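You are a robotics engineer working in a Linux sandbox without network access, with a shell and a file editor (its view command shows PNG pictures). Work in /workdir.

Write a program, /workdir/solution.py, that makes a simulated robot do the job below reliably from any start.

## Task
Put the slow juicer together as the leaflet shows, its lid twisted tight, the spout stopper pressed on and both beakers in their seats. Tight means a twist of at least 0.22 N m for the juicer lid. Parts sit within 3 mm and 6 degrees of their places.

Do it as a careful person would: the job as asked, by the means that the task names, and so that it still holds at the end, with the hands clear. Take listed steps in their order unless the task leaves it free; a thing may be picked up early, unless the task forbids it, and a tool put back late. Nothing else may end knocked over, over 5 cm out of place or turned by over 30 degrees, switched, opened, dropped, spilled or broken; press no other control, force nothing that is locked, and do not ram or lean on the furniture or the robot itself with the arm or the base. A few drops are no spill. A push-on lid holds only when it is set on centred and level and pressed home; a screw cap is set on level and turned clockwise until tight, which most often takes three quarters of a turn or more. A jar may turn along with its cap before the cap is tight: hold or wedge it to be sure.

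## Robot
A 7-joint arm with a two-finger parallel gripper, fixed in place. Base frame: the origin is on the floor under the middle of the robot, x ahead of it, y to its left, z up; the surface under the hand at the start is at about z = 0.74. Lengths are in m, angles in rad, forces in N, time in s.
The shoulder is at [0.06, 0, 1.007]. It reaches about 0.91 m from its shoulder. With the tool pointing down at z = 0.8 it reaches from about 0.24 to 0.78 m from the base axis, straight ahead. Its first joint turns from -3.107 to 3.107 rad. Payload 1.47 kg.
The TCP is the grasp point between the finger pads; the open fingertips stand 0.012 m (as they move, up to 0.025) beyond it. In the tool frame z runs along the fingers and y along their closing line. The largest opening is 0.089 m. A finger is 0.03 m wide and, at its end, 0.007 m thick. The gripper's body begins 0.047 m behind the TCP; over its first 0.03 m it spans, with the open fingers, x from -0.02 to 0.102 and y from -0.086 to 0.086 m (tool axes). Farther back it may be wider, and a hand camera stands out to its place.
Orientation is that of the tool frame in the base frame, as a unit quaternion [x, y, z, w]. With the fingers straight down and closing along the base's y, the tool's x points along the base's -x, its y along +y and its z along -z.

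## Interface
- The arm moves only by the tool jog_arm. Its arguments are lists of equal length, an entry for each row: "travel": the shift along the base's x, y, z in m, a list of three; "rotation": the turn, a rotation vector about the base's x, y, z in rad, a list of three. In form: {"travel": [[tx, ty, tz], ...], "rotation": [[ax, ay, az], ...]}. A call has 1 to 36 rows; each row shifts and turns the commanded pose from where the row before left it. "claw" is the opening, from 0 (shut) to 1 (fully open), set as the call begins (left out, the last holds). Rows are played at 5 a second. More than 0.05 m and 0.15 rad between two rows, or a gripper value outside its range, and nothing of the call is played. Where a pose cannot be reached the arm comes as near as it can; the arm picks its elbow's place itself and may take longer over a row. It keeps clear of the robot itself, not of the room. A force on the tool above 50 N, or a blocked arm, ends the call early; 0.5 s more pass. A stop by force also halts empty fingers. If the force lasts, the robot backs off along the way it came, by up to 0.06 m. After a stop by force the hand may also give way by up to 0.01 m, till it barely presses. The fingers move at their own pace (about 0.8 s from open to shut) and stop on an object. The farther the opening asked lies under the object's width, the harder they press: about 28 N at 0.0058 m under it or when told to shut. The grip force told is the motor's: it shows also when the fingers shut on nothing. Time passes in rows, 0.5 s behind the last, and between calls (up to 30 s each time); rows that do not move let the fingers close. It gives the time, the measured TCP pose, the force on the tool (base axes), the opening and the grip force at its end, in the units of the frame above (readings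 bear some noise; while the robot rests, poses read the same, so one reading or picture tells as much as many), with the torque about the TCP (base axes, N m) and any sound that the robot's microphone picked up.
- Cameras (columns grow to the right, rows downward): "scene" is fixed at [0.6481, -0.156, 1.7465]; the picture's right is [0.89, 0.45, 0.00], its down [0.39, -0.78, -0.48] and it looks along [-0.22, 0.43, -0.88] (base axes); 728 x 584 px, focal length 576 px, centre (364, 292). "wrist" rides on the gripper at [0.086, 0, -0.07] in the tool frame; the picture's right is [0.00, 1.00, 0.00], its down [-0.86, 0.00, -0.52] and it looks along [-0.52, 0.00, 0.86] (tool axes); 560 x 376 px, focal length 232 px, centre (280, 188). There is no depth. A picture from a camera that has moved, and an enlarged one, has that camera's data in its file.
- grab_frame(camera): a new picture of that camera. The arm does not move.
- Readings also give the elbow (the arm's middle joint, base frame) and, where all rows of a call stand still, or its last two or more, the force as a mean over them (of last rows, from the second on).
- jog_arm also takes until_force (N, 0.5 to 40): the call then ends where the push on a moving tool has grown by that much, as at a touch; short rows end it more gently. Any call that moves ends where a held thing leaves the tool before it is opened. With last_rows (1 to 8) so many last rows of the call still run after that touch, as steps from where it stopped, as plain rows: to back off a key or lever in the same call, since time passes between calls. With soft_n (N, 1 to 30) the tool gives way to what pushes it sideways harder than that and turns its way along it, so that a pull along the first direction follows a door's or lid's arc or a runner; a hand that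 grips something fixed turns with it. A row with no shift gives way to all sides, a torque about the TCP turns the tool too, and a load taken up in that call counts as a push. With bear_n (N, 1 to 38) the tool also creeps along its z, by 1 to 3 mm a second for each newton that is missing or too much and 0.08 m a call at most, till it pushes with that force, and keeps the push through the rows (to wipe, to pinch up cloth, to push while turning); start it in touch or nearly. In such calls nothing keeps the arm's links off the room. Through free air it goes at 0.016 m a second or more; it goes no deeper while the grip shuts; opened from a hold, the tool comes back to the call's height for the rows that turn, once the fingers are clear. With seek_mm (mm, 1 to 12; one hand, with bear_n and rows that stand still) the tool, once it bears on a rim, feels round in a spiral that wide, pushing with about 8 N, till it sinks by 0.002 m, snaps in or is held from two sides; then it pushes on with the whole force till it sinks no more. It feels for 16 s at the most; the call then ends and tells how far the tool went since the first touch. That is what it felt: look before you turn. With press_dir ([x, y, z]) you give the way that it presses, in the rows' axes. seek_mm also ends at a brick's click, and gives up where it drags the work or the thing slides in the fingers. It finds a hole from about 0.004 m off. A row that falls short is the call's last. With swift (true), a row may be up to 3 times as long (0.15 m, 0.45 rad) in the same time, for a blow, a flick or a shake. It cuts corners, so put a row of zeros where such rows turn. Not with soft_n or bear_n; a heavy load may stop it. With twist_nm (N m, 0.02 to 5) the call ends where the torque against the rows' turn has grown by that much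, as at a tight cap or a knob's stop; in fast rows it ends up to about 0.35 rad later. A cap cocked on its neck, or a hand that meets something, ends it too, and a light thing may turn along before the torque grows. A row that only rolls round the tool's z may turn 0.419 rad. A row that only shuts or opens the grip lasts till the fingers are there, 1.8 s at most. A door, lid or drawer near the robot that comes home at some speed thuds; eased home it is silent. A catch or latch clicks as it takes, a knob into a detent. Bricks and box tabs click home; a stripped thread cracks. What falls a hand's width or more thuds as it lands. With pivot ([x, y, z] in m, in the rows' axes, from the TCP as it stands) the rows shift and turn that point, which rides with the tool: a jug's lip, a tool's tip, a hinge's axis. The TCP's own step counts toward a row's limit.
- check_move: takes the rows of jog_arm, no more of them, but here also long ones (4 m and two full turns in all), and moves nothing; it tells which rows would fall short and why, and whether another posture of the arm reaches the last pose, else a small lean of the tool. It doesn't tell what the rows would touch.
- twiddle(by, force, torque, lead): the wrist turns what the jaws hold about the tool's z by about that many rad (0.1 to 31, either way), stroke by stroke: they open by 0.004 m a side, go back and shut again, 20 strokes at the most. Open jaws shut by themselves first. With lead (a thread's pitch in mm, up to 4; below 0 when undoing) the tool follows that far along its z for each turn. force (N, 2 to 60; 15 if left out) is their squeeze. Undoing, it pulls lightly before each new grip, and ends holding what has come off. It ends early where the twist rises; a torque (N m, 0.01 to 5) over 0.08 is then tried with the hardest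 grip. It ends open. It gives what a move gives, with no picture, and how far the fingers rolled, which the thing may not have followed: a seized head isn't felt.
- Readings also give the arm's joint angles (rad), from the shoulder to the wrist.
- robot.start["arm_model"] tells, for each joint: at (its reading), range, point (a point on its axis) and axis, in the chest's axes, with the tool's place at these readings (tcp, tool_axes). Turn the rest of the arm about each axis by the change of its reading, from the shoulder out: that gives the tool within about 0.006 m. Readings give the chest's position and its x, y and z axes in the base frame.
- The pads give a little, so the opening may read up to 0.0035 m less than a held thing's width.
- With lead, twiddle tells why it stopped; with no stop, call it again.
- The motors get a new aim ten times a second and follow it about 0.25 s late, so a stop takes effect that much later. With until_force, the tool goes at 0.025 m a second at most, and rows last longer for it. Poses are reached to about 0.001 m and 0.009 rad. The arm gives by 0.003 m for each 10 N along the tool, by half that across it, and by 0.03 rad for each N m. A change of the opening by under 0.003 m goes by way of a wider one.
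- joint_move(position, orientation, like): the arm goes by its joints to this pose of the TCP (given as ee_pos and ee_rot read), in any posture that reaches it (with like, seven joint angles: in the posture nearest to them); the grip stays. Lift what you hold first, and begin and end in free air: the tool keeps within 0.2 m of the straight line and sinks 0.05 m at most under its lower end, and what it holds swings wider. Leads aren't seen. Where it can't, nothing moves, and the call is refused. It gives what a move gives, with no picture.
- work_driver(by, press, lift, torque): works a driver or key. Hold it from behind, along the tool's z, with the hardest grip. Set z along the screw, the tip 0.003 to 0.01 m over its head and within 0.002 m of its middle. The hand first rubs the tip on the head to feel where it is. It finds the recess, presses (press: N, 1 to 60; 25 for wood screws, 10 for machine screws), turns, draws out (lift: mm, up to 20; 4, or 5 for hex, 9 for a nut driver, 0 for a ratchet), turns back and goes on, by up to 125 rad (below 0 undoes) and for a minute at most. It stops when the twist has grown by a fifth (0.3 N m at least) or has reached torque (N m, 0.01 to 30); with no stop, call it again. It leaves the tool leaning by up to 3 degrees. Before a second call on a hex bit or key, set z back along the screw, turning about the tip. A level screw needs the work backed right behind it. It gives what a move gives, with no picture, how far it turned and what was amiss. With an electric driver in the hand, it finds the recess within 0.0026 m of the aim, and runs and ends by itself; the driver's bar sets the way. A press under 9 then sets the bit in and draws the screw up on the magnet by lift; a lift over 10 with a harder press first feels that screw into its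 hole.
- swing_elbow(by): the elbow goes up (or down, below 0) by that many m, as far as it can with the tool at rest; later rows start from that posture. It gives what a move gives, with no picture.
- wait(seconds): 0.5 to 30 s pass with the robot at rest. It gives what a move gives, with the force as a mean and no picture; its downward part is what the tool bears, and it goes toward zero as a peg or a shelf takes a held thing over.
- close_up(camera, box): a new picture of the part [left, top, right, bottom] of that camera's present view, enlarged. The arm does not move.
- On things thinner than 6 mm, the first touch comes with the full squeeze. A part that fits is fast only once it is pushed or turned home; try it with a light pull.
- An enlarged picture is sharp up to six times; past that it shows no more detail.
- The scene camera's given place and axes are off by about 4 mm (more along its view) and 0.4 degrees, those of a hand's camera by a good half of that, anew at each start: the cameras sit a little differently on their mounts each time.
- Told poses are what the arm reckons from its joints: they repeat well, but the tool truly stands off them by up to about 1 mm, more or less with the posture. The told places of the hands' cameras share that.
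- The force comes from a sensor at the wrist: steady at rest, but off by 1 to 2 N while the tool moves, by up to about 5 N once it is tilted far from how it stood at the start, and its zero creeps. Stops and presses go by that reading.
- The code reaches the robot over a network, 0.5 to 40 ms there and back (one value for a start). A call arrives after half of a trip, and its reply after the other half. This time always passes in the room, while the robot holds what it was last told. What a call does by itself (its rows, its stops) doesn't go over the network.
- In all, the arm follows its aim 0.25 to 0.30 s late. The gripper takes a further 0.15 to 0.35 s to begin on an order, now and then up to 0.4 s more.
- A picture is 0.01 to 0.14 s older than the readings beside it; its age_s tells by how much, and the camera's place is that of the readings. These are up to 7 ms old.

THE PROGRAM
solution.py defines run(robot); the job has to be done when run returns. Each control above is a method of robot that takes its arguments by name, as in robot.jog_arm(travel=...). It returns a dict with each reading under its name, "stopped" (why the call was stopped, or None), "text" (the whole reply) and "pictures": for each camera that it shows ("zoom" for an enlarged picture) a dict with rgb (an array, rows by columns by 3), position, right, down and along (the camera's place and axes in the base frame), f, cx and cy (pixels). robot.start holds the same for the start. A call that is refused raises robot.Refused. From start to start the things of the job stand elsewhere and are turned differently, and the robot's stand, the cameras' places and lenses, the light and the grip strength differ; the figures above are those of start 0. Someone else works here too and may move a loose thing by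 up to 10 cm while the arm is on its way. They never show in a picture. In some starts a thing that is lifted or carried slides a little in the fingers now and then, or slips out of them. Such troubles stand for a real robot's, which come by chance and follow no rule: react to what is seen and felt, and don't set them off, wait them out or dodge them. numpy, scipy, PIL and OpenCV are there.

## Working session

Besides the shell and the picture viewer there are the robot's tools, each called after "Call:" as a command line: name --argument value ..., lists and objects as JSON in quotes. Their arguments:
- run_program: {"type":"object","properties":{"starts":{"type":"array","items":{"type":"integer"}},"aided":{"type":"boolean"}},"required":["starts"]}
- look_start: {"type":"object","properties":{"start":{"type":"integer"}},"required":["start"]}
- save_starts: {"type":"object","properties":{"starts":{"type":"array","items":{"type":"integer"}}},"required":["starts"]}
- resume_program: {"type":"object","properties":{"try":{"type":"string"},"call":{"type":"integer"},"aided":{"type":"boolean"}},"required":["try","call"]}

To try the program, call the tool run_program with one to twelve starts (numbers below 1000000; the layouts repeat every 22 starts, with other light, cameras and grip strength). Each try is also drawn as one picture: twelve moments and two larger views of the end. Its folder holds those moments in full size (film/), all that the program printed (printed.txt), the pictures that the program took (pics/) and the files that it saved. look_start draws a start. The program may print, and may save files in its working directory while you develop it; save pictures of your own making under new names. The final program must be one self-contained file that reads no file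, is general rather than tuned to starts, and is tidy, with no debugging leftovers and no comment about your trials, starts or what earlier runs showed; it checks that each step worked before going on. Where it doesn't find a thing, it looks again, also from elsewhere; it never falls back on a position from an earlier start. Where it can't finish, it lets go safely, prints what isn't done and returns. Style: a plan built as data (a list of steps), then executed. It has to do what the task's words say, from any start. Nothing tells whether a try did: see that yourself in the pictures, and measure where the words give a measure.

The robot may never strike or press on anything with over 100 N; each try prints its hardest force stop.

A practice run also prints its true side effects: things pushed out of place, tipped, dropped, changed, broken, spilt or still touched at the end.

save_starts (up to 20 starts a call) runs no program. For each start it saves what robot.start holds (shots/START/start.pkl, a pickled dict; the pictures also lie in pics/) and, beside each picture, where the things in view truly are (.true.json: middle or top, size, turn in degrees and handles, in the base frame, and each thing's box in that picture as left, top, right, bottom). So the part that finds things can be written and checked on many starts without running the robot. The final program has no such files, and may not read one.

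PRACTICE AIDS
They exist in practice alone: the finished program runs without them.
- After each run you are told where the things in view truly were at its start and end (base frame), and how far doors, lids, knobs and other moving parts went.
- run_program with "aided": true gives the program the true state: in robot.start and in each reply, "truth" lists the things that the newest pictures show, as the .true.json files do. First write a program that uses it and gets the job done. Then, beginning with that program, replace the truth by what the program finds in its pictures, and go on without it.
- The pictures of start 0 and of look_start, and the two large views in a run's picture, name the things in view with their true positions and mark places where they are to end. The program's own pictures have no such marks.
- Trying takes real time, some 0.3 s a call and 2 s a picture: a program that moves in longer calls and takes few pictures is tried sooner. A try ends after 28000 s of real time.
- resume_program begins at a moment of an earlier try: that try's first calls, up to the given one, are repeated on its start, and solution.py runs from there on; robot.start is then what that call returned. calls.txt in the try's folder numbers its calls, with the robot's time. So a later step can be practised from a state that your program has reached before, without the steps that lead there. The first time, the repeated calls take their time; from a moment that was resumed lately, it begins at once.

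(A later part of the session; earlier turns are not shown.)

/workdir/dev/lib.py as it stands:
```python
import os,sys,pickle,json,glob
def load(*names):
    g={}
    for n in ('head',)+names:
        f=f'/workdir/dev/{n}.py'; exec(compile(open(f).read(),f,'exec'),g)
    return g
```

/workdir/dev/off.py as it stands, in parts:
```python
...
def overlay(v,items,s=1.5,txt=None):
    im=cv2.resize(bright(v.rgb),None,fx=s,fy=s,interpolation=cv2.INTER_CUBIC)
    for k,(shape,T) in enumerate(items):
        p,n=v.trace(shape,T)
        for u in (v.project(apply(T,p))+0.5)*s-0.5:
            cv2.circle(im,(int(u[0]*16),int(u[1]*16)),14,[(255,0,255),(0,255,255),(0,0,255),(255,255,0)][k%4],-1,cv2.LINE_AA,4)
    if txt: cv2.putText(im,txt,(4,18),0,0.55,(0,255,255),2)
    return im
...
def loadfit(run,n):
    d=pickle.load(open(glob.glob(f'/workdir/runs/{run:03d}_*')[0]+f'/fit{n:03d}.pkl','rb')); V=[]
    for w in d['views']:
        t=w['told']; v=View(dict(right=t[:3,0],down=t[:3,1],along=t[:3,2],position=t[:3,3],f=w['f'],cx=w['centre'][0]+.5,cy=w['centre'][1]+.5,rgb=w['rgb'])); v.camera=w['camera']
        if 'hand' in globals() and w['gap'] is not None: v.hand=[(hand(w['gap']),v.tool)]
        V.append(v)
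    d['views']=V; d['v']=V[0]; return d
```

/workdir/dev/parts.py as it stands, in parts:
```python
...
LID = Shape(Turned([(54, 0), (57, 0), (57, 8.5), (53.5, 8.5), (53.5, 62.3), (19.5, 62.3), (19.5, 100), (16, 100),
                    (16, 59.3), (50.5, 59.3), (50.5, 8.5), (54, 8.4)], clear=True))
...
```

```bash
cd /workdir; cat dev/bench.py dev/job.py
```

```text
# ---------------------------------------------------------------- what is known of the table

ON_TABLE = np.array([10 * MM, 10 * MM, 0.5 * MM, 0, 0, 0.1])
ON_CARRIER = np.array([3 * MM, 3 * MM, 1 * MM, 0.003, 0.003, 0.02])
SEEN = 0.3


class Bench:
    """The poses of the things, and which of them is seated on which."""

    def __init__(self):
        self.poses = {}
        self.carriers = {}

    def move(self, name, T):
        """Gives a thing a new pose; what is seated on it goes along."""
        for rider in [r for r, carrier in self.carriers.items() if carrier == name]:
            self.move(rider, T @ inverse(self.poses[name]) @ self.poses[rider])
        self.poses[name] = T

    def things(self, *without):
        return [(PARTS[name].shape, T) for name, T in self.poses.items() if name not in without]

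    def top(self):
        """The height of the juicer as far as it is built."""
        return max(self.poses[n][2, 3] + PARTS[n].shape.height for n in ["base", *self.carriers])

    def rooms(self, points, radii, *without):
        """The room between these balls and each thing near them."""
        rooms = [0.05]
        low, high = points.min(0) - 0.1, points.max(0) + 0.1
        for shape, T in self.things(*without):
            middle = apply(T, shape.middle)
            if np.linalg.norm(middle - np.clip(middle, low, high)) < shape.radius:
                local = apply(inverse(T), points)
                near = np.all(np.abs(local - shape.middle) < shape.half + radii[:, None] + 0.04, 1)
                if near.any():
                    rooms.append((shape.distance(local[near]) - radii[near]).min())
        return np.array(rooms)

    def fit(self, views, name, T, sigmas, spans=np.zeros(6), frame=None):
        """Where the views show a thing near T, and the share of its edges that they show there."""
        part = PARTS[name]
        if frame is None:
            frame = T
            sigmas, spans = (np.r_[v[:5], v[5] * (part.turns < 24)] for v in (sigmas, spans))
        for view in views:
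            view.blinds = self.things(name)
        fits = [refine(views, part.shape, T, frame, sigmas)]
        if np.any(spans):
            step = max(1.0 * MM, max(spans[:3]) / 12, min(part.shape.radius / 50, max(spans[:3]) / 2))
            start = search(views[0], part.shape, T, frame, spans, step)
            other, share = refine(views, part.shape, start, frame, sigmas, (2 * step, 2 * MM, 1.2 * MM, 0.7 * MM))
            if share > fits[0][1] + 0.02:
                fits[0] = other, share
        return fits[0]

# ---------------------------------------------------------------- grasps and ways

CEILING = TABLE + 0.125
LIFT = 45 * MM
TILTS = np.radians([0, 8, 16, 24, 32, 40])

# pose: the tool in the part's frame. away: the way out of the grasp, in the same frame.
Grasp = namedtuple("Grasp", "pose away width opening depth tilt")


def grasps(grip):
    """The ways to take a part, with the hand tilted ever more about its closing line."""
    width, depth = grip.width * MM, (grip.high - grip.low) / np.cos(np.radians(grip.slope)) * MM
    for tilt, azimuth, side in product(TILTS, grip.azimuths, (1, -1) if grip.radius else (1,)):
        wall = upright((0, 0, 0), np.radians(azimuth)) @ pose(
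            [0, side * grip.radius * MM, grip.low * MM], turn([-side * np.radians(grip.slope), 0, 0]))
        R = turn([0, -tilt, 0]) @ DOWN
        back = np.clip(0.3 * depth / max(np.tan(tilt), 1e-3), 6 * MM, PAD_HALF_WIDTH * np.cos(tilt))
        tcp = [-back, 0, 0] + PAD_HALF_WIDTH * R[:, 0] - fingertip(width - 2 * MM) * R[:, 2]
        yield Grasp(wall @ pose(tcp, R), wall[:3, 2], width, min(width + 2 * grip.spare * MM, FULL_GAP), depth, tilt)


def strain(tool):
    """What it costs the arm to stand at this pose; endless where it cannot."""
    arm = posture(tool)
    if not (0.21 < arm.stretch < 0.636 and 0.28 < arm.bend < 2.6 and abs(arm.roll) < 2.6):
        return np.inf
    return (max(arm.stretch - 0.60, 0) / 0.03) ** 2 + (max(0.27 - arm.stretch, 0) / 0.05) ** 2 + 0.1 * arm.roll ** 2


def crowding(rooms, wanted):
    return np.inf if rooms.min() < 1.0 * MM else float(np.sum((3 * np.maximum(1 - rooms / wanted, 0) ** 2) ** 2))


def best_turn(bench, name, grasp, T, rise, limit=np.inf):
    """The cost and the pose of the part, turned about its axis, that suit this grasp best at T."""
    turns = PARTS[name].turns
    options = []
    for k in range(turns):
        turned = T @ upright((0, 0, 0), 2 * np.pi * k / turns)
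        tool = turned @ grasp.pose
        options.append((max(strain(tool), strain(shifted(tool, rise * UP))), k, turned))
    best = limit, None
    for cost, _, turned in sorted(options):
        if cost >= best[0]:
            break
        tool, away = turned @ grasp.pose, turned[:3, :3] @ grasp.away
        points, radii = body(tool, grasp.opening, 5 * MM)
        shifts = [k * grasp.depth * away for k in (0, 0.5, 1)] + [k * rise * UP for k in (0.33, 0.67, 1)]
        cost += crowding(bench.rooms(np.concatenate([points + s for s in shifts]), np.tile(radii, 6), name), 0.02)
        if cost < best[0]:
            best = cost, turned
    return best if best[1] is not None else (np.inf, None)


def best_grasp(bench, name, seat, rise):
    """The grasp that serves best both where the part lies and at this seat, and the part's pose to go with it."""
    best = np.inf, None, None
    for grasp in grasps(PARTS[name].grip):
        cost = (grasp.tilt / 0.25) ** 2
        for T, height in ((seat, rise), (bench.poses[name], LIFT)):
            if cost < best[0]:
                more, turned = best_turn(bench, name, grasp, T, height, best[0] - cost)
                cost += more
        if cost < best[0]:
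            best = cost, grasp, turned
    return best


def best_way(bench, start, goal, gap, load, floor):
    """Tool poses from start to goal that keep clear of everything; load is (name, its pose in the tool) or None."""
    carried = apply(load[1], PARTS[load[0]].shape.surface(10 * MM)) if load else np.zeros((0, 3))
    lowest = min(apply(T, np.r_[hand(gap).surface(12 * MM), carried])[:, 2].min() - T[2, 3] for T in (start, goal))
    level = max(start[2, 3], goal[2, 3], floor - lowest)
    ways = []
    for rise, distance in product((0, 0.04, 0.08, 0.13, 0.19), (np.inf, 0.58, 0.48, 0.38)):
        way = sweep([polar(T) for T in (start, within_reach(start, level + rise, distance),
                                        within_reach(goal, level + rise, distance), goal)])
        ways.append((0.1 * len(way) + 5 * rise, len(ways), way))
    best = np.inf, None
    for cost, _, way in sorted(ways):
        if cost >= best[0]:
            break
        for tool in way[:-1]:
            points, radii = body(tool, gap, 12 * MM)
            rooms = bench.rooms(np.r_[points, apply(tool, carried)], np.r_[radii, np.zeros(len(carried))],
                                *(load[:1] if load else ()))
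            price = crowding(rooms, 0.04) + (0 if reachable(tool) else 100)
            cost += min(price, 200) if apart(start, tool) < 0.03 else price
            if cost >= best[0]:
                break
        else:
            best = cost, way
    if best[1] is None:
        raise Trouble("there is no free way for the arm")
    return best[1]


# ---------------------------------------------------------------- the job

class Job:
    def __init__(self, robot):
        self.robot = robot
        self.arm = Arm(robot)
        self.bench = Bench()
        self.held = None
        self.grasp = None
        self.in_hand = None

    def move(self, stopped):
        if stopped:
            raise Trouble(f"the arm was stopped: {stopped}")

    def travel(self, goal, floor=CEILING, **how):
        load = (self.held, self.in_hand) if self.held else None
        way = best_way(self.bench, self.arm.aim, goal, max(self.arm.gap, how.get("claw", 0) * FULL_GAP), load, floor)
        self.move(self.arm.follow(way, **how))

    def hover(self, tool, height, **how):
        """Goes over this pose, with the lowest point of the hand and its load at this height."""
        points = hand(0).surface(12 * MM)
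        if self.held:
            points = np.r_[points, apply(self.in_hand, PARTS[self.held].shape.surface(10 * MM))]
        self.travel(within_reach(tool, tool[2, 3] + height - apply(tool, points)[:, 2].min()), **how)

    def look_at(self, *names, margin=0.0):
        if self.held:
            self.bench.poses[self.held] = self.arm.tool @ self.in_hand
        points = np.concatenate([apply(self.bench.poses[n], PARTS[n].shape.surface(8 * MM)) for n in names])
        return self.arm.look(np.concatenate([points + margin * step for step in np.r_[np.eye(3)[:2], -np.eye(3)[:2]]]))

    def track(self, view, name, span):
        """Updates a loose thing from a view; gives how far it stands from where it was thought to be."""
        old = self.bench.poses[name]
        T, share = self.bench.fit([view], name, old, ON_TABLE, np.array([span, span, 0, 0, 0, 0.2]))
        if share < SEEN:
            self.find(name)
            return np.inf
        self.bench.move(name, T)
        return np.linalg.norm(apply(T, PARTS[name].shape.surface(8 * MM)) - apply(old, PARTS[name].shape.surface(8 * MM)), axis=1).max()

    def seat(self, step):
        carrier = self.bench.poses[step.carrier]
        return upright(apply(carrier, np.array([step.seat[0], 0, step.seat[1]]) * MM), yaw_of(carrier))

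    def calibrate(self):
        for _ in range(3):
            views, poses = [], []
            for roll, height in ((-2.2, 0.20), (-0.75, 0.18), (0.75, 0.24), (2.2, 0.18)):
                middle = self.bench.poses["base"][:3, 3]
                self.hover(from_polar(bearing(middle), span(middle), TABLE, roll=roll), TABLE + height, claw=1.0)
                views.append(self.look_at("base", margin=0.01))
                T, share = self.bench.fit(views[-1:], "base", self.bench.poses["base"],
                                          np.array([10 * MM, 10 * MM, 10 * MM, 0.01, 0.01, 0.1]),
                                          np.array([12, 12, 0, 0, 0, 60]) * MM)
                poses.append(T)
                if share < SEEN:
                    break
            else:
                correction, fitted, misfit = calibrate([(v, BASE, "base", T) for v, T in zip(views, poses)],
                                                       {"base": self.bench.poses["base"]}, self.arm.correction)
                if misfit < 0.4 * MM:
                    self.arm.correction = correction
                    self.bench.move("base", fitted["base"])
                    return
            self.find("base")
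        raise Trouble("the hand's camera could not be set against the base")

    def pick(self, name, seat, rise):
        for _ in range(4):
            _, grasp, T = best_grasp(self.bench, name, seat, rise)
            if grasp is None:
                raise Trouble(f"there is no way to grasp the {name}")
            self.hover(T @ grasp.pose, CEILING, claw=grasp.opening / FULL_GAP)
            if self.track(self.look_at(name, margin=0.02), name, 12 * MM) > 15 * MM:
                continue
            T = nearest_turn(name, self.bench.poses[name], T)
            away = T[:3, :3] @ grasp.away
            self.travel(shifted(T @ grasp.pose, (grasp.depth + 15 * MM) * away), TABLE)
            if self.track(self.look_at(name, margin=0.005), name, 4 * MM) > 5 * MM:
                continue
            T = nearest_turn(name, self.bench.poses[name], T)
            self.arm.line(shifted(T @ grasp.pose, (grasp.depth + 6 * MM) * away))
            self.move(self.arm.line(T @ grasp.pose, 4 * MM, until_force=5))
            self.arm.claw(0)
            if not -4.5 * MM < self.arm.gap - grasp.width < 1.5 * MM:
                raise Trouble(f"the fingers did not close on the {name}")
            self.held, self.grasp = name, grasp
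            self.in_hand = inverse(self.arm.tool) @ T
            self.in_hand[1, 3] = inverse(grasp.pose)[1, 3]
            self.move(self.arm.line(shifted(self.arm.aim, LIFT * UP), 0.012))
            return
        raise Trouble(f"the {name} does not stay where it was seen")

    def check_hold(self, view):
        """Measures how the part sits in the fingers now."""
        pinch = bool(PARTS[self.held].grip.radius)
        sigmas = np.array([2 * MM, 0.5 * MM, 2 * MM, 0.03 if pinch else 0.003, 0.03, 0.02 * (PARTS[self.held].turns < 24 or pinch)])
        T, share = self.bench.fit([view], self.held, view.tool @ self.in_hand, sigmas,
                                  np.array([4 * MM, 0, 8 * MM, 0, 0.15, 0.15 * pinch]), view.tool)
        if share < SEEN:
            raise Trouble(f"the {self.held} is not in the fingers as it should be")
        self.in_hand = inverse(view.tool) @ T
        self.bench.poses[self.held] = T

    def bring(self, step):
        """Brings the part in hand over its seat; gives its pose when it is home."""
        name, rise = step.part, step.entry * MM + 5 * MM
        for _ in range(4):
            _, home = best_turn(self.bench, name, self.grasp._replace(pose=inverse(self.in_hand)), self.seat(step), rise)
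            if home is None:
                raise Trouble(f"the {name} cannot be brought to its seat like this")
            self.hover(home @ inverse(self.in_hand), self.bench.top() + 0.025)
            view = self.look_at(name, "base")
            self.check_hold(view)
            if self.track(view, "base", 8 * MM) > 10 * MM:
                continue
            home = nearest_turn(name, self.seat(step), home)
            self.travel(shifted(home, rise * UP) @ inverse(self.in_hand), TABLE)
            view = self.look_at(name, step.carrier)
            self.check_hold(view)
            T, share = self.bench.fit([view], step.carrier, self.bench.poses[step.carrier], ON_CARRIER,
                                      np.array([2 * MM, 2 * MM, 0, 0, 0, 0]))
            if share >= SEEN:
                self.bench.move(step.carrier, T)
                home = nearest_turn(name, self.seat(step), home)
                self.arm.settle(shifted(home, rise * UP) @ inverse(self.in_hand))
                return home
        raise Trouble(f"the seat of the {name} does not stay where it was seen")

    def height_over(self, home):
        return (self.arm.tool @ self.in_hand)[2, 3] - home[2, 3]

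    def lower(self, home, depth):
        goal = shifted(self.arm.aim, -(self.height_over(home) + depth) * UP)
        return self.arm.line(goal, 2.5 * MM, until_force=4)

    def wiggle(self):
        """Feels for the seat in a small spiral, bearing down lightly."""
        start, share = self.arm.aim, np.linspace(0, 1, 29)[1:]
        radii, angles = 1.8 * MM * np.sin(np.pi * share ** 1.5), 7 * np.pi * share
        rows = [shifted(start, [r * np.cos(a), r * np.sin(a), 0]) for r, a in zip(radii, angles)]
        self.arm.follow(rows + [start] * 4, bear_n=3, press_dir=[0, 0, -1])

    def let_go(self):
        T = self.arm.tool @ self.in_hand
        self.bench.poses[self.held] = T
        grasp, self.held = self.grasp, None
        self.arm.claw(grasp.opening)
        self.move(self.arm.line(shifted(self.arm.aim, (grasp.depth + 15 * MM) * (T[:3, :3] @ grasp.away)), 0.01))

    def set_in(self, step):
        self.pick(step.part, self.seat(step), step.entry * MM + 5 * MM)
        home = self.bring(step)
        self.lower(home, 6 * MM)
        self.note("lowered", self.height_over(home))
        for _ in range(2):
            if self.height_over(home) > 3 * MM and step.action == "set in":
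                self.wiggle()
                self.note("wiggled", self.height_over(home))
                self.lower(home, 6 * MM)
                self.note("lowered", self.height_over(home))
        if step.action == "press on":
            self.arm.follow([self.arm.aim] * 10, bear_n=15, press_dir=[0, 0, -1])
            self.note("pressed", self.height_over(home))
        self.let_go()
        self.bench.carriers[step.part] = step.carrier
        view = self.look_at(step.part, step.carrier)
        T, share = self.bench.fit([view], step.part, home, np.array([3 * MM, 3 * MM, 3 * MM, 0.03, 0.03, 0.05]),
                                  np.array([2 * MM, 2 * MM, 4 * MM, 0, 0, 0]))
        self.note("seated", (inverse(home) @ T)[:3, 3], f"lean {np.degrees(lean_of(T)):.1f} share {share:.2f}")
        self.bench.poses[step.part] = upright(T[:3, 3], yaw_of(T))

    def tighten(self, step):
        grasp = next(grasps(PARTS["lid"].grip))
        middle = self.bench.poses["lid"][:3, 3]
        for _ in range(3):
            T = upright(middle, bearing(middle) + 2.4)
            self.travel(shifted(T @ grasp.pose, (grasp.depth + 12 * MM) * UP), TABLE)
            self.move(self.arm.line(T @ grasp.pose, 4 * MM, until_force=5))
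            self.arm.claw(0)
            self.held, self.grasp, self.in_hand = "lid", grasp, inverse(grasp.pose)
            stopped = None
            for k in range(6):
                start = self.arm.aim
                stopped = self.arm.follow([pose(start[:3, 3], turn([0, 0, -0.08 * i]) @ start[:3, :3]) for i in range(1, 11)],
                                          bear_n=4, twist_nm=0.35)
                self.note("twist", stopped, self.arm.tool[:3, 3] - TABLE * UP, self.arm.reading["moment"], self.arm.force)
                if stopped:
                    break
            self.let_go()
            middle = self.bench.poses["lid"][:3, 3]
            if stopped:
                break


def nearest_turn(name, T, like):
    """T turned about its axis, as far as the part's symmetry allows, to come nearest to another pose."""
    turns, angle = PARTS[name].turns, yaw_of(inverse(T) @ like)
    if turns < 24:
        angle = np.round(angle * turns / (2 * np.pi)) * 2 * np.pi / turns
    return T @ upright((0, 0, 0), angle)
```

```bash
cd /workdir; cat dev/spy.py dev/aid.py dev/off.py; cat sub.py lg.sh; ls tmp runs
```

```text
import pickle, time, os, traceback
np.set_printoptions(precision=2, suppress=True, linewidth=200)
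T0 = time.time(); LAST = {'n': 0, 'truth': {}, 'fit': 0}
LOG = open('log.txt', 'w')
def log(*a): print(*a, file=LOG, flush=True)
_print = print
def print(*a, **k):
    _print(*a, **k)
    if 'file' not in k: _print(*a, file=LOG, flush=True)
class Spy:
    def __init__(s, r): s.r = r; s.start = r.start; s.Refused = r.Refused
    def __getattr__(s, k):
        f = getattr(s.r, k)
        def g(**a):
            r = f(**a); LAST['n'] += 1
            if r.get('pictures') and 'truth' in r: LAST['truth'] = _truth(r)
            if k not in ('wait', 'close_up', 'grab_frame', 'check_move'):
                o = ' '.join(f'{x}={a[x]:.2f}' if isinstance(a[x], float) else f'{x}={a[x]}' for x in a if x not in ('travel', 'rotation', 'orientation', 'like', 'position'))
                extra = [l for l in r['text'].split('\n') if not l.startswith(('t:', 'ee_', 'wrist_f', 'moment', 'finger_', 'joint', 'elbow', 'stopped', 'chest', 'mean force')) and l.strip()]
                log(f"  #{LAST['n']} {k[:5]} t={r['t']} n={len(a.get('travel', []))} {o}", (np.array(r['ee_pos']) * 1e3).round(1).tolist(), 'F', r['wrist_force'], 'M', r['moment'], 'gap', round(r['finger_gap'] * 1e3, 1), r['finger_force'], 'q37', r['joint angles'][2], r['joint angles'][6], 'STOP ' + r['stopped'][:110] if r['stopped'] else '', ('XTRA ' + ' | '.join(extra)[:200]) if extra else '')
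            return r
        return g
def _note(self, *a): print('   ', *[x * 1e3 if isinstance(x, np.ndarray) and abs(x).max() < 1.0 else round(x * 1e3, 2) if isinstance(x, float) else x for x in a])
Job.note = _note
_fit = Bench.fit
def _spyfit(self, views, name, T, sigmas, spans=np.zeros(6), frame=None):
    t = time.time(); T2, share = _fit(self, views, name, T, sigmas, spans, frame); LAST['fit'] += 1
    fr = T if frame is None else frame; d = inverse(fr) @ T2 @ inverse(T) @ fr
    e = LAST['truth'].get(name); tr = ''
    f1 = lambda a: '[' + ' '.join(f'{x:.1f}' for x in a) + ']'
    if e: tr = f"err {f1((apply(T2, PARTS[name].shape.middle + ([0, 0, -0.002] if name == 'base' else 0)) - e['centre']) * 1e3)} tilt {e['tilt']}/{np.degrees(lean_of(T2)):.1f}" + (f" yaw {e['yaw']}/{np.degrees(yaw_of(T2)):.1f}" if PARTS[name].turns < 24 else '')
    log(f"  fit{LAST['fit']} {name} {share:.2f} d", f1(d[:3, 3] * 1e3), f1(np.degrees(rotvec(d[:3, :3]))), tr)
    v = views[0]
    im = np.ascontiguousarray(np.clip(255 * (v.rgb / np.percentile(v.rgb, 99.5)) ** 0.7, 0, 255).astype(np.uint8)[..., ::-1])
    p, _ = v.trace(PARTS[name].shape, T2)
    for u in v.project(apply(T2, p)): cv2.circle(im, (int(u[0] * 16), int(u[1] * 16)), 12, (255, 0, 255), -1, cv2.LINE_AA, 4)
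    cv2.putText(im, f"{LAST['fit']} {name} {share:.2f}", (4, 16), 0, 0.5, (0, 255, 255), 1)
    cv2.imwrite(f"fit{LAST['fit']:03d}.jpg", im, [cv2.IMWRITE_JPEG_QUALITY, 88])
    pickle.dump(dict(views=[dict(rgb=v.rgb.astype(np.uint8), told=v.told, camera=v.camera, f=v.f, centre=v.centre, gap=LAST.get('gap')) for v in views], name=name, T=T, T2=T2, share=share, sigmas=sigmas, spans=spans, frame=frame, poses=dict(self.poses), truth=LAST['truth']), open(f"fit{LAST['fit']:03d}.pkl", 'wb'))
    return T2, share
Bench.fit = _spyfit
_look = Arm.look
def _spylook(self, points=None):
    v = _look(self, points); LAST['gap'] = self.gap; return v
Arm.look = _spylook

import pickle, time, os, traceback
np.set_printoptions(precision=2, suppress=True, linewidth=200)
TRUE = {'juicer base':'base','juice beaker':'juice beaker','pulp beaker':'pulp beaker','juice sieve':'sieve','juicer bowl':'bowl','pulp gate':'gate','sealing ring':'ring','wiper cage':'cage','strainer basket':'basket','juicer auger':'auger','feed hopper':'hopper','food pusher':'pusher','spout stopper':'stopper','juicer lid':'lid','small drying stand':'stand','slow juicer leaflet':'leaflet'}
def _truth(reply):
    t = reply.get('truth') or []
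    t = t['things'] if isinstance(t, dict) else t
    return {TRUE[e['name']]: e for e in t if e['name'] in TRUE}
def _tpose(e): return upright(list(e['centre'][:2]) + [e['foot_top_z'][0]], np.radians(e['yaw'] + 90 * (e['name'] in ('pulp gate', 'small drying stand'))))
def _find(self, name):
    print('FIND', name)
    for cam in ('wrist', 'scene'):
        t = _truth(self.robot.grab_frame(camera=cam))
        for n, e in t.items():
            if n not in self.bench.carriers and n != self.held: self.bench.move(n, _tpose(e))
        if name in t: return
def _survey(self):
    self.arm.take(self.robot.joint_move(position=from_polar(1.3,0.45,1.1,0,-0.45)[:3,3].tolist(), orientation=Rotation.from_matrix(from_polar(1.3,0.45,1.1,0,-0.45)[:3,:3]).as_quat().tolist(), like=[1.3,0,0,1.5,0,1.0,0]))
    for n, e in _truth(self.robot.start).items(): self.bench.poses[n] = _tpose(e)
    for b in (1.3, 0.8, 0.3):
        self.arm.follow(sweep([polar(self.arm.tool), [b, 0.45, 1.1, 0, -0.45, 0]]) or [self.arm.tool])
        self.arm.look()
        for n, e in LAST['truth'].items(): self.bench.poses[n] = _tpose(e)
    print('missing', set(PARTS) - set(self.bench.poses))
Job.find = _find; Job.survey = _survey
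def run(robot):
    robot = Spy(robot)
    job = Job(robot)
    try:
        job.survey()
        job.calibrate()
        print('corr', job.arm.correction[:3,3]*1e3, rotvec(job.arm.correction[:3,:3])*1e3)
        for step in PLAN:
            print('==', step.action, step.part, job.arm.reading['t'], round(time.time()-T0))
            job.tighten(step) if step.action == 'tighten' else job.set_in(step)
    except Exception:
        traceback.print_exc(file=__import__('sys').stdout)
import sys; sys.path[:0]=['/workdir','/workdir/dev']
from lib import *
from mont import mont
globals().update(load(*os.environ.get('MODS','geom vision').split()))
np.set_printoptions(precision=2,suppress=True,linewidth=200)
def bright(rgb):
    im=np.asarray(rgb,np.float32); return np.ascontiguousarray(np.clip(255*(im/np.percentile(im,99.5))**0.7,0,255).astype(np.uint8)[...,::-1])
def overlay(v,items,s=1.5,txt=None):
    im=cv2.resize(bright(v.rgb),None,fx=s,fy=s,interpolation=cv2.INTER_CUBIC)
    for k,(shape,T) in enumerate(items):
        p,n=v.trace(shape,T)
        for u in (v.project(apply(T,p))+0.5)*s-0.5:
            cv2.circle(im,(int(u[0]*16),int(u[1]*16)),14,[(255,0,255),(0,255,255),(0,0,255),(255,255,0)][k%4],-1,cv2.LINE_AA,4)
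    if txt: cv2.putText(im,txt,(4,18),0,0.55,(0,255,255),2)
    return im
def ring(r0,r1,z0,z1,**k): return Turned([(r0,z0),(r1,z0),(r1,z1),(r0,z1)],**k)
def hough(views,T,rmax,zmax,cx=0,cy=0,cell=0.25):
    r=np.arange(1,rmax,cell)*MM; z=np.arange(-3,zmax,cell)*MM; t=np.linspace(0,2*np.pi,120,endpoint=False)
    o=np.c_[np.cos(t),np.sin(t),0*t]; H=np.zeros((len(z),len(r)))
    for v in views:
        du,dv=v.slopes(0.5)
        for i,zz in enumerate(z):
            P=r[:,None,None]*o+[cx*MM,cy*MM,zz]; u=v.project(apply(T,P)); a=unit(v.project(apply(T,P+1e-4*np.cross(UP,o)))-u)
            A,B=sample(du,u),sample(dv,u)
            ac=np.linalg.norm(-A*a[...,1:]+B*a[...,:1],axis=2); al=np.linalg.norm(A*a[...,:1]+B*a[...,1:],axis=2)
            H[i]+=np.mean(np.maximum(ac-2*al,0)/(ac+0.8)*v.contains(u),1)
    return r,z,H/len(views)
def ortho(v,T,z,x0,x1,y0,y1,k,grid=10):
    a,b=np.meshgrid(np.arange(x0,x1,1/k),np.arange(y1,y0,-1/k))
    im=bright(sample(v.rgb,v.project(apply(T,np.stack([a,b,0*a+z],-1)*MM))))
    for g in range(-300,300,grid):
        if x0<=g<x1: im[::4,int((g-x0)*k)]=(0,255,255 if g%50==0 else 0)
        if y0<g<=y1: im[int((y1-g)*k),::4]=(0,255,255 if g%50==0 else 0)
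    return im
def loadfit(run,n):
    d=pickle.load(open(glob.glob(f'/workdir/runs/{run:03d}_*')[0]+f'/fit{n:03d}.pkl','rb')); V=[]
    for w in d['views']:
        t=w['told']; v=View(dict(right=t[:3,0],down=t[:3,1],along=t[:3,2],position=t[:3,3],f=w['f'],cx=w['centre'][0]+.5,cy=w['centre'][1]+.5,rgb=w['rgb'])); v.camera=w['camera']
        if 'hand' in globals() and w['gap'] is not None: v.hand=[(hand(w['gap']),v.tool)]
        V.append(v)
    d['views']=V; d['v']=V[0]; return d
def sub(f,a,b):
    f='/workdir/dev/'+f; s=open(f).read(); assert s.count(a)==1,(f,a,s.count(a)); open(f,'w').write(s.replace(a,b))
def between(f,a,b,new):
    f='/workdir/dev/'+f; s=open(f).read(); i=s.index(a); j=s.index(b,i+1) if b else len(s); open(f,'w').write(s[:i]+new+s[j:])
#!/bin/bash
# lg.sh run [from-pattern] [count] : compact log
f=$(ls -d /workdir/runs/$(printf %03d $1)_*)/log.txt
if [ -n "$2" ]; then grep -A${3:-30} -m1 -- "$2" $f | cut -c1-${4:-210}; else grep -E "^==|fit|STOP|XTRA|^    |FIND" $f | cut -c1-150; fi
runs:
002_start0
003_start1
004_start1
005_start5
006_start11
007_start4
008_start4
009_start4
010_start4
011_start4
012_start4

tmp:
a.png
b.png
bw.py
c.png
cal.py
col.py
corr4.pkl
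corr6.pkl
d.png
g.py
h.py
leaf.png
leaf_s.png
o.py
pl.py
sf.py
sf2.py
st.py
t.py
```

View /workdir/start0/pics/000_scene.png

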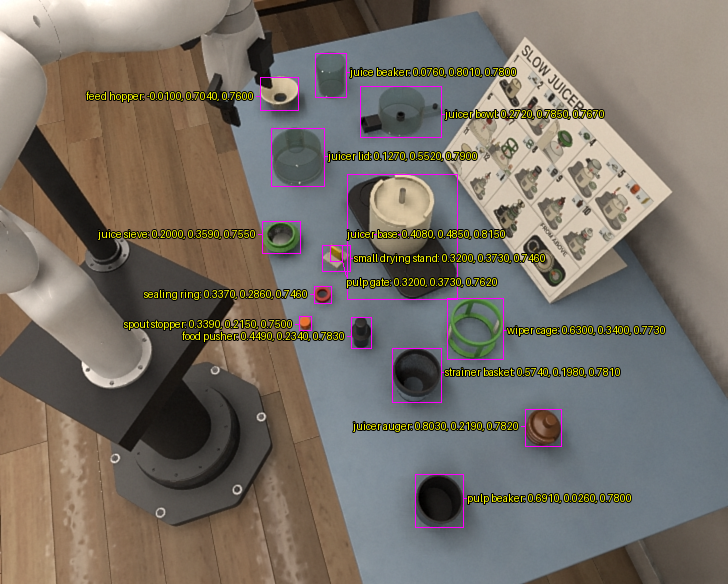

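View /workdir/tmp/leaf_s.png

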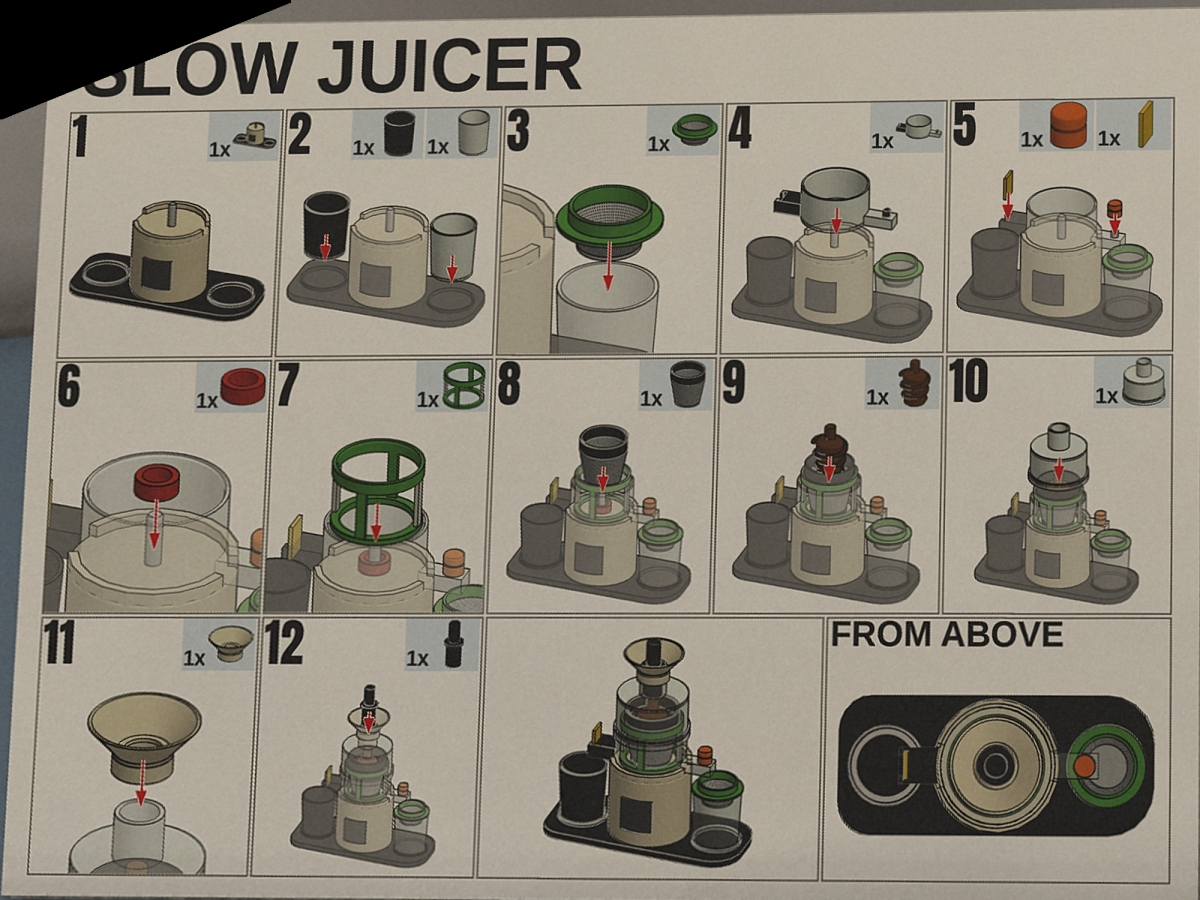

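```bash
cd /workdir; ls runs/012_start4 | head -20; ls runs/012_start4 | wc -l; tail -15 runs/012_start4/calls.txt | cut -c1-150; tail -25 runs/012_start4/log.txt | cut -c1-200; cat tmp/sf2.py; cat tmp/pl.py
```

```text
calls.txt
film
film.png
fit001.jpg
fit001.pkl
fit002.jpg
fit002.pkl
fit003.jpg
fit003.pkl
fit004.jpg
fit004.pkl
fit005.jpg
fit005.pkl
fit006.jpg
fit006.pkl
fit007.jpg
fit007.pkl
fit008.jpg
fit008.pkl
fit009.jpg
181
269 400.8 s wait
270 400.8 s close_up
271 404.6 s jog_arm
272 405.6 s wait
273 405.6 s close_up
274 407.1 s jog_arm
275 408.1 s wait
276 408.1 s close_up
277 409.1 s jog_arm
278 411.4 s jog_arm
279 413.0 s jog_arm
280 414.3 s jog_arm
281 417.9 s jog_arm
282 418.9 s wait
283 418.9 s close_up
  #258 jog_a t=381.0 n=4  [433.5, 51.6, 879.6] F [-0.1, 0.1, -0.9] M [-0.02, -0.03, -0.01] gap 17.6 21.7 q37 0.079 0.023  
  #259 jog_a t=385.4 n=17  [462.6, 379.4, 1062.3] F [-0.3, -0.3, -0.7] M [0.02, -0.07, 0.0] gap 17.6 21.7 q37 0.401 0.04  
  fit80 auger 0.50 d [0.2 -0.2 0.1] [0.0 0.0 0.0] err [1.0 0.9 0.2] tilt 0/0.3
  fit81 base 0.52 d [-0.2 0.2 0.0] [0.0 0.0 -0.1] err [0.2 0.0 0.2] tilt 0/0.0 yaw -45.0/-45.3
  #262 jog_a t=388.4 n=4  [462.5, 379.1, 1041.7] F [0.0, 0.2, -0.6] M [-0.03, -0.01, -0.02] gap 17.6 21.3 q37 0.4 0.037  
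  fit82 auger 0.48 d [0.2 -0.0 -0.1] [0.0 0.1 0.0] err [0.5 0.9 0.1] tilt 0/0.2
  fit83 basket 0.70 d [-0.9 -0.3 -0.1] [-0.0 -0.0 0.0] err [-0.2 -0.5 0.2] tilt 0/0.0
  #265 jog_a t=390.5 n=1  [462.0, 378.0, 1041.6] F [0.2, 0.1, -0.8] M [-0.02, 0.01, -0.01] gap 17.6 22.3 q37 0.4 0.035  
  #266 jog_a t=397.4 n=32 until_force=4 [462.4, 378.1, 969.2] F [0.5, 0.6, 0.6] M [0.03, -0.03, -0.01] gap 17.6 21.6 q37 0.393 0.045 STOP stopped in row 32: the force on the tool changed by as much as
    lowered 0.29
  #267 jog_a t=398.7 n=1 claw=0.35 [461.9, 377.8, 969.3] F [0.2, 0.2, 0.4] M [-0.04, 0.01, -0.01] gap 32.0 0.2 q37 0.393 0.045  
  #268 jog_a t=399.8 n=3  [461.6, 377.6, 997.3] F [-0.2, 0.2, 0.3] M [-0.05, -0.04, -0.01] gap 32.0 0.1 q37 0.394 0.038  
  fit84 auger 0.62 d [1.2 0.1 1.1] [0.1 -0.8 -0.0] err [0.3 0.1 1.3] tilt 0/0.8
    seated [1.21 0.07 1.12] lean 0.8 share 0.62
== set in lid 399.8 592
  #271 jog_a t=404.6 n=15 claw=0.60 [188.0, 434.9, 888.9] F [0.2, 0.3, 0.3] M [-0.06, 0.03, -0.01] gap 52.8 0.1 q37 0.661 0.047  
  fit85 lid 0.33 d [0.8 -1.0 0.3] [0.0 0.0 0.0] err [-0.1 -1.3 0.3] tilt 0/0.0
  #274 jog_a t=407.1 n=4  [189.4, 433.1, 879.5] F [-0.2, 0.2, 0.3] M [-0.03, -0.04, -0.01] gap 52.8 0.0 q37 0.658 0.054  
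  fit86 lid 0.32 d [-0.1 0.3 0.0] [0.0 0.0 0.0] err [0.0 -1.1 0.3] tilt 0/0.0
  #277 jog_a t=409.1 n=1  [188.2, 433.3, 870.9] F [0.0, 0.2, 0.3] M [-0.03, -0.02, -0.01] gap 52.8 0.1 q37 0.658 0.068  
  #278 jog_a t=411.4 n=9 until_force=5 [188.5, 433.4, 836.3] F [0.0, 0.0, 0.4] M [-0.02, -0.01, -0.02] gap 52.8 0.0 q37 0.639 0.126  
  #279 jog_a t=413.0 n=1 claw=0.00 [188.5, 433.3, 836.3] F [-0.2, 0.1, 0.4] M [-0.07, 0.02, -0.01] gap 40.0 21.9 q37 0.639 0.12  
  #280 jog_a t=414.3 n=4  [188.4, 433.9, 880.9] F [0.2, 0.0, -1.0] M [0.0, 0.01, -0.02] gap 40.0 21.8 q37 0.661 0.049  
  #281 jog_a t=417.9 n=15  [462.4, 377.9, 1080.6] F [0.0, 0.1, -1.0] M [-0.02, 0.0, -0.03] gap 40.0 22.2 q37 0.424 0.04  
  fit87 lid 0.22 d [-0.1 0.1 0.9] [0.0 -0.3 0.0] err [-0.3 -1.6 2.3] tilt 0/0.1
# joint fit: shape params + per-group (camera correction, pose)
import os; os.environ['MODS']='geom vision parts plan arm bench job'
exec(open('/workdir/dev/off.py').read())
from scipy.spatial import cKDTree
def shapefit(build,p0,groups,fixcam=False,reaches=(2,1.5,1.2,1,.7,.7,.5),zs=0.7):
    # groups: list of dict(views, T, C)
    p=dict(p0); names=list(p); N=len(names); G=len(groups); acc=np.zeros(N+12*G)
    sig=np.r_[np.full(N,3.0),np.tile([10,10,zs,1e-3,1e-3,30]+([1e-3]*6 if fixcam else [3,3,3,3,3,3]),G)]
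    for reach in reaches:
        s=build(p); alt=[build({**p,n:p[n]+.02}) for n in names]; J=[];R=[];W=[]
        for j,g in enumerate(groups):
            T=g['T']
            for v in g['views']:
                v.camera=v.told@g['C']
                eye=apply(inverse(T),v.eye); step=1.5*MM; pts,nn=v.trace(s,T,step)
                if len(pts)<5: continue
                sc=v.scale(apply(T,s.middle)); u=v.project(apply(T,pts)); found,sure=v.match(u,nn,max(reach*MM*sc,1.5))
                res=lambda P,TT=T,cam=None: np.sum((v.project(apply(TT,P),cam)-found)*nn,1)/sc*1e3
                r=res(pts); Jv=np.zeros((len(r),len(acc)))
                for i,a in enumerate(alt):
                    q=a.edges(eye,step)[0]; d,ix=cKDTree(q).query(pts); Jv[:,i]=np.where(d<0.06*MM,res(q[ix])-r,0)/.02
                for i in range(6):
                    e=np.zeros(6); e[i]=1e-5
                    Jv[:,N+12*j+i]=(res(pts,nudged(T,e,T))-r)/1e-2
                    Jv[:,N+12*j+6+i]=(res(pts,T,v.camera@pose(e[:3],turn(e[3:])))-r)/1e-2
                J.append(Jv);R.append(r);W.append(sure/(1+(r/(.35*reach))**2)**2)
        J,R,W=map(np.concatenate,(J,R,W)); H=J.T@(J*W[:,None]); d=-np.linalg.solve(H+np.diag(1/sig**2),J.T@(W*R)+acc/sig**2); acc+=d
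        for i,n in enumerate(names): p[n]+=d[i]
        for j,g in enumerate(groups):
            e=d[N+12*j:N+12*j+12]*1e-3; g['T']=nudged(g['T'],e[:6],g['T']); g['C']=g['C']@pose(e[6:9],turn(e[9:]))
    print(' '.join(f'{n}={p[n]:.1f}({H[i,i]:.0f})' for i,n in enumerate(names)),'med',np.median(np.abs(R)).round(2))
    for g in groups: print('  T',g['T'][:3,3]*1e3,np.degrees(yaw_of(g['T'])).round(2),'C',g['C'][:3,3]*1e3,rotvec(g['C'][:3,:3])*1e3)
    return p
def fitview(run,n,name):
    d=loadfit(run,n); v=d['v']; v.blinds=[(PARTS[k].shape,T) for k,T in d['poses'].items() if k!=name]; return v
import os,time; os.environ['MODS']='geom vision parts plan arm bench job'
exec(open('/workdir/dev/off.py').read())
TRUE = {'juicer base':'base','juice beaker':'juice beaker','pulp beaker':'pulp beaker','juice sieve':'sieve','juicer bowl':'bowl','pulp gate':'gate','sealing ring':'ring','wiper cage':'cage','strainer basket':'basket','juicer auger':'auger','feed hopper':'hopper','food pusher':'pusher','spout stopper':'stopper','juicer lid':'lid','small drying stand':'stand','slow juicer leaflet':'leaflet'}
def truth(s):
    P={}
    for cam in ('scene','wrist'):
        for e in json.load(open(f'shots/{s}/pics/000_{cam}.true.json'))['things']:
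            if e['name'] in TRUE: P[TRUE[e['name']]]=upright(list(e['centre'][:2]) + [e['foot_top_z'][0]], np.radians(e['yaw'] + 90 * (e['name'] in ('pulp gate', 'small drying stand'))))
    return P
if __name__=='__main__':
  for s in map(int,sys.argv[1:]):
    b=Bench(); b.poses=truth(s); print('start',s,'missing',set(PARTS)-set(b.poses),'base',round(span(b.poses['base'][:3,3]),2)); out=[]; t=time.time()
    for st in PLAN:
        if st.carrier is None: continue
        c=b.poses[st.carrier]; seat=upright(apply(c,np.array([st.seat[0],0,st.seat[1]])*MM),yaw_of(c))
        if st.part in b.poses:
            cost,g,T=best_grasp(b,st.part,seat,st.entry*MM+5*MM)
            out.append(f"{st.part[:7]}@{span(b.poses[st.part][:3,3]):.2f}:"+(f"{np.degrees(g.tilt):.0f}/{cost:.1f}" if g else 'NONE'))
        b.poses[st.part]=seat; b.carriers[st.part]=st.carrier
    print('  ',' '.join(out),f'{time.time()-t:.0f}s')
```

```bash
cd /workdir; cat > tmp/t.py <<'E'
exec(open('/workdir/tmp/sf2.py').read())
ims=[]
for n in (85,86,87):
    d=loadfit(12,n); v=d['v']
    g=v.rgb; lo,hi=np.percentile(g,[1,97]); im=np.clip((g-lo)/(hi-lo),0,1)*255
    ims.append(cv2.resize(np.ascontiguousarray(im[...,::-1]).astype(np.uint8),None,fx=1.5,fy=1.5,interpolation=cv2.INTER_CUBIC))
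    ims.append(overlay(v,[(LID,d['T2'])]))
cv2.imwrite('tmp/a.png',np.vstack([np.hstack(ims[2*i:2*i+2]) for i in range(3)]))
E
python tmp/t.py
```

```text
(no output)
```

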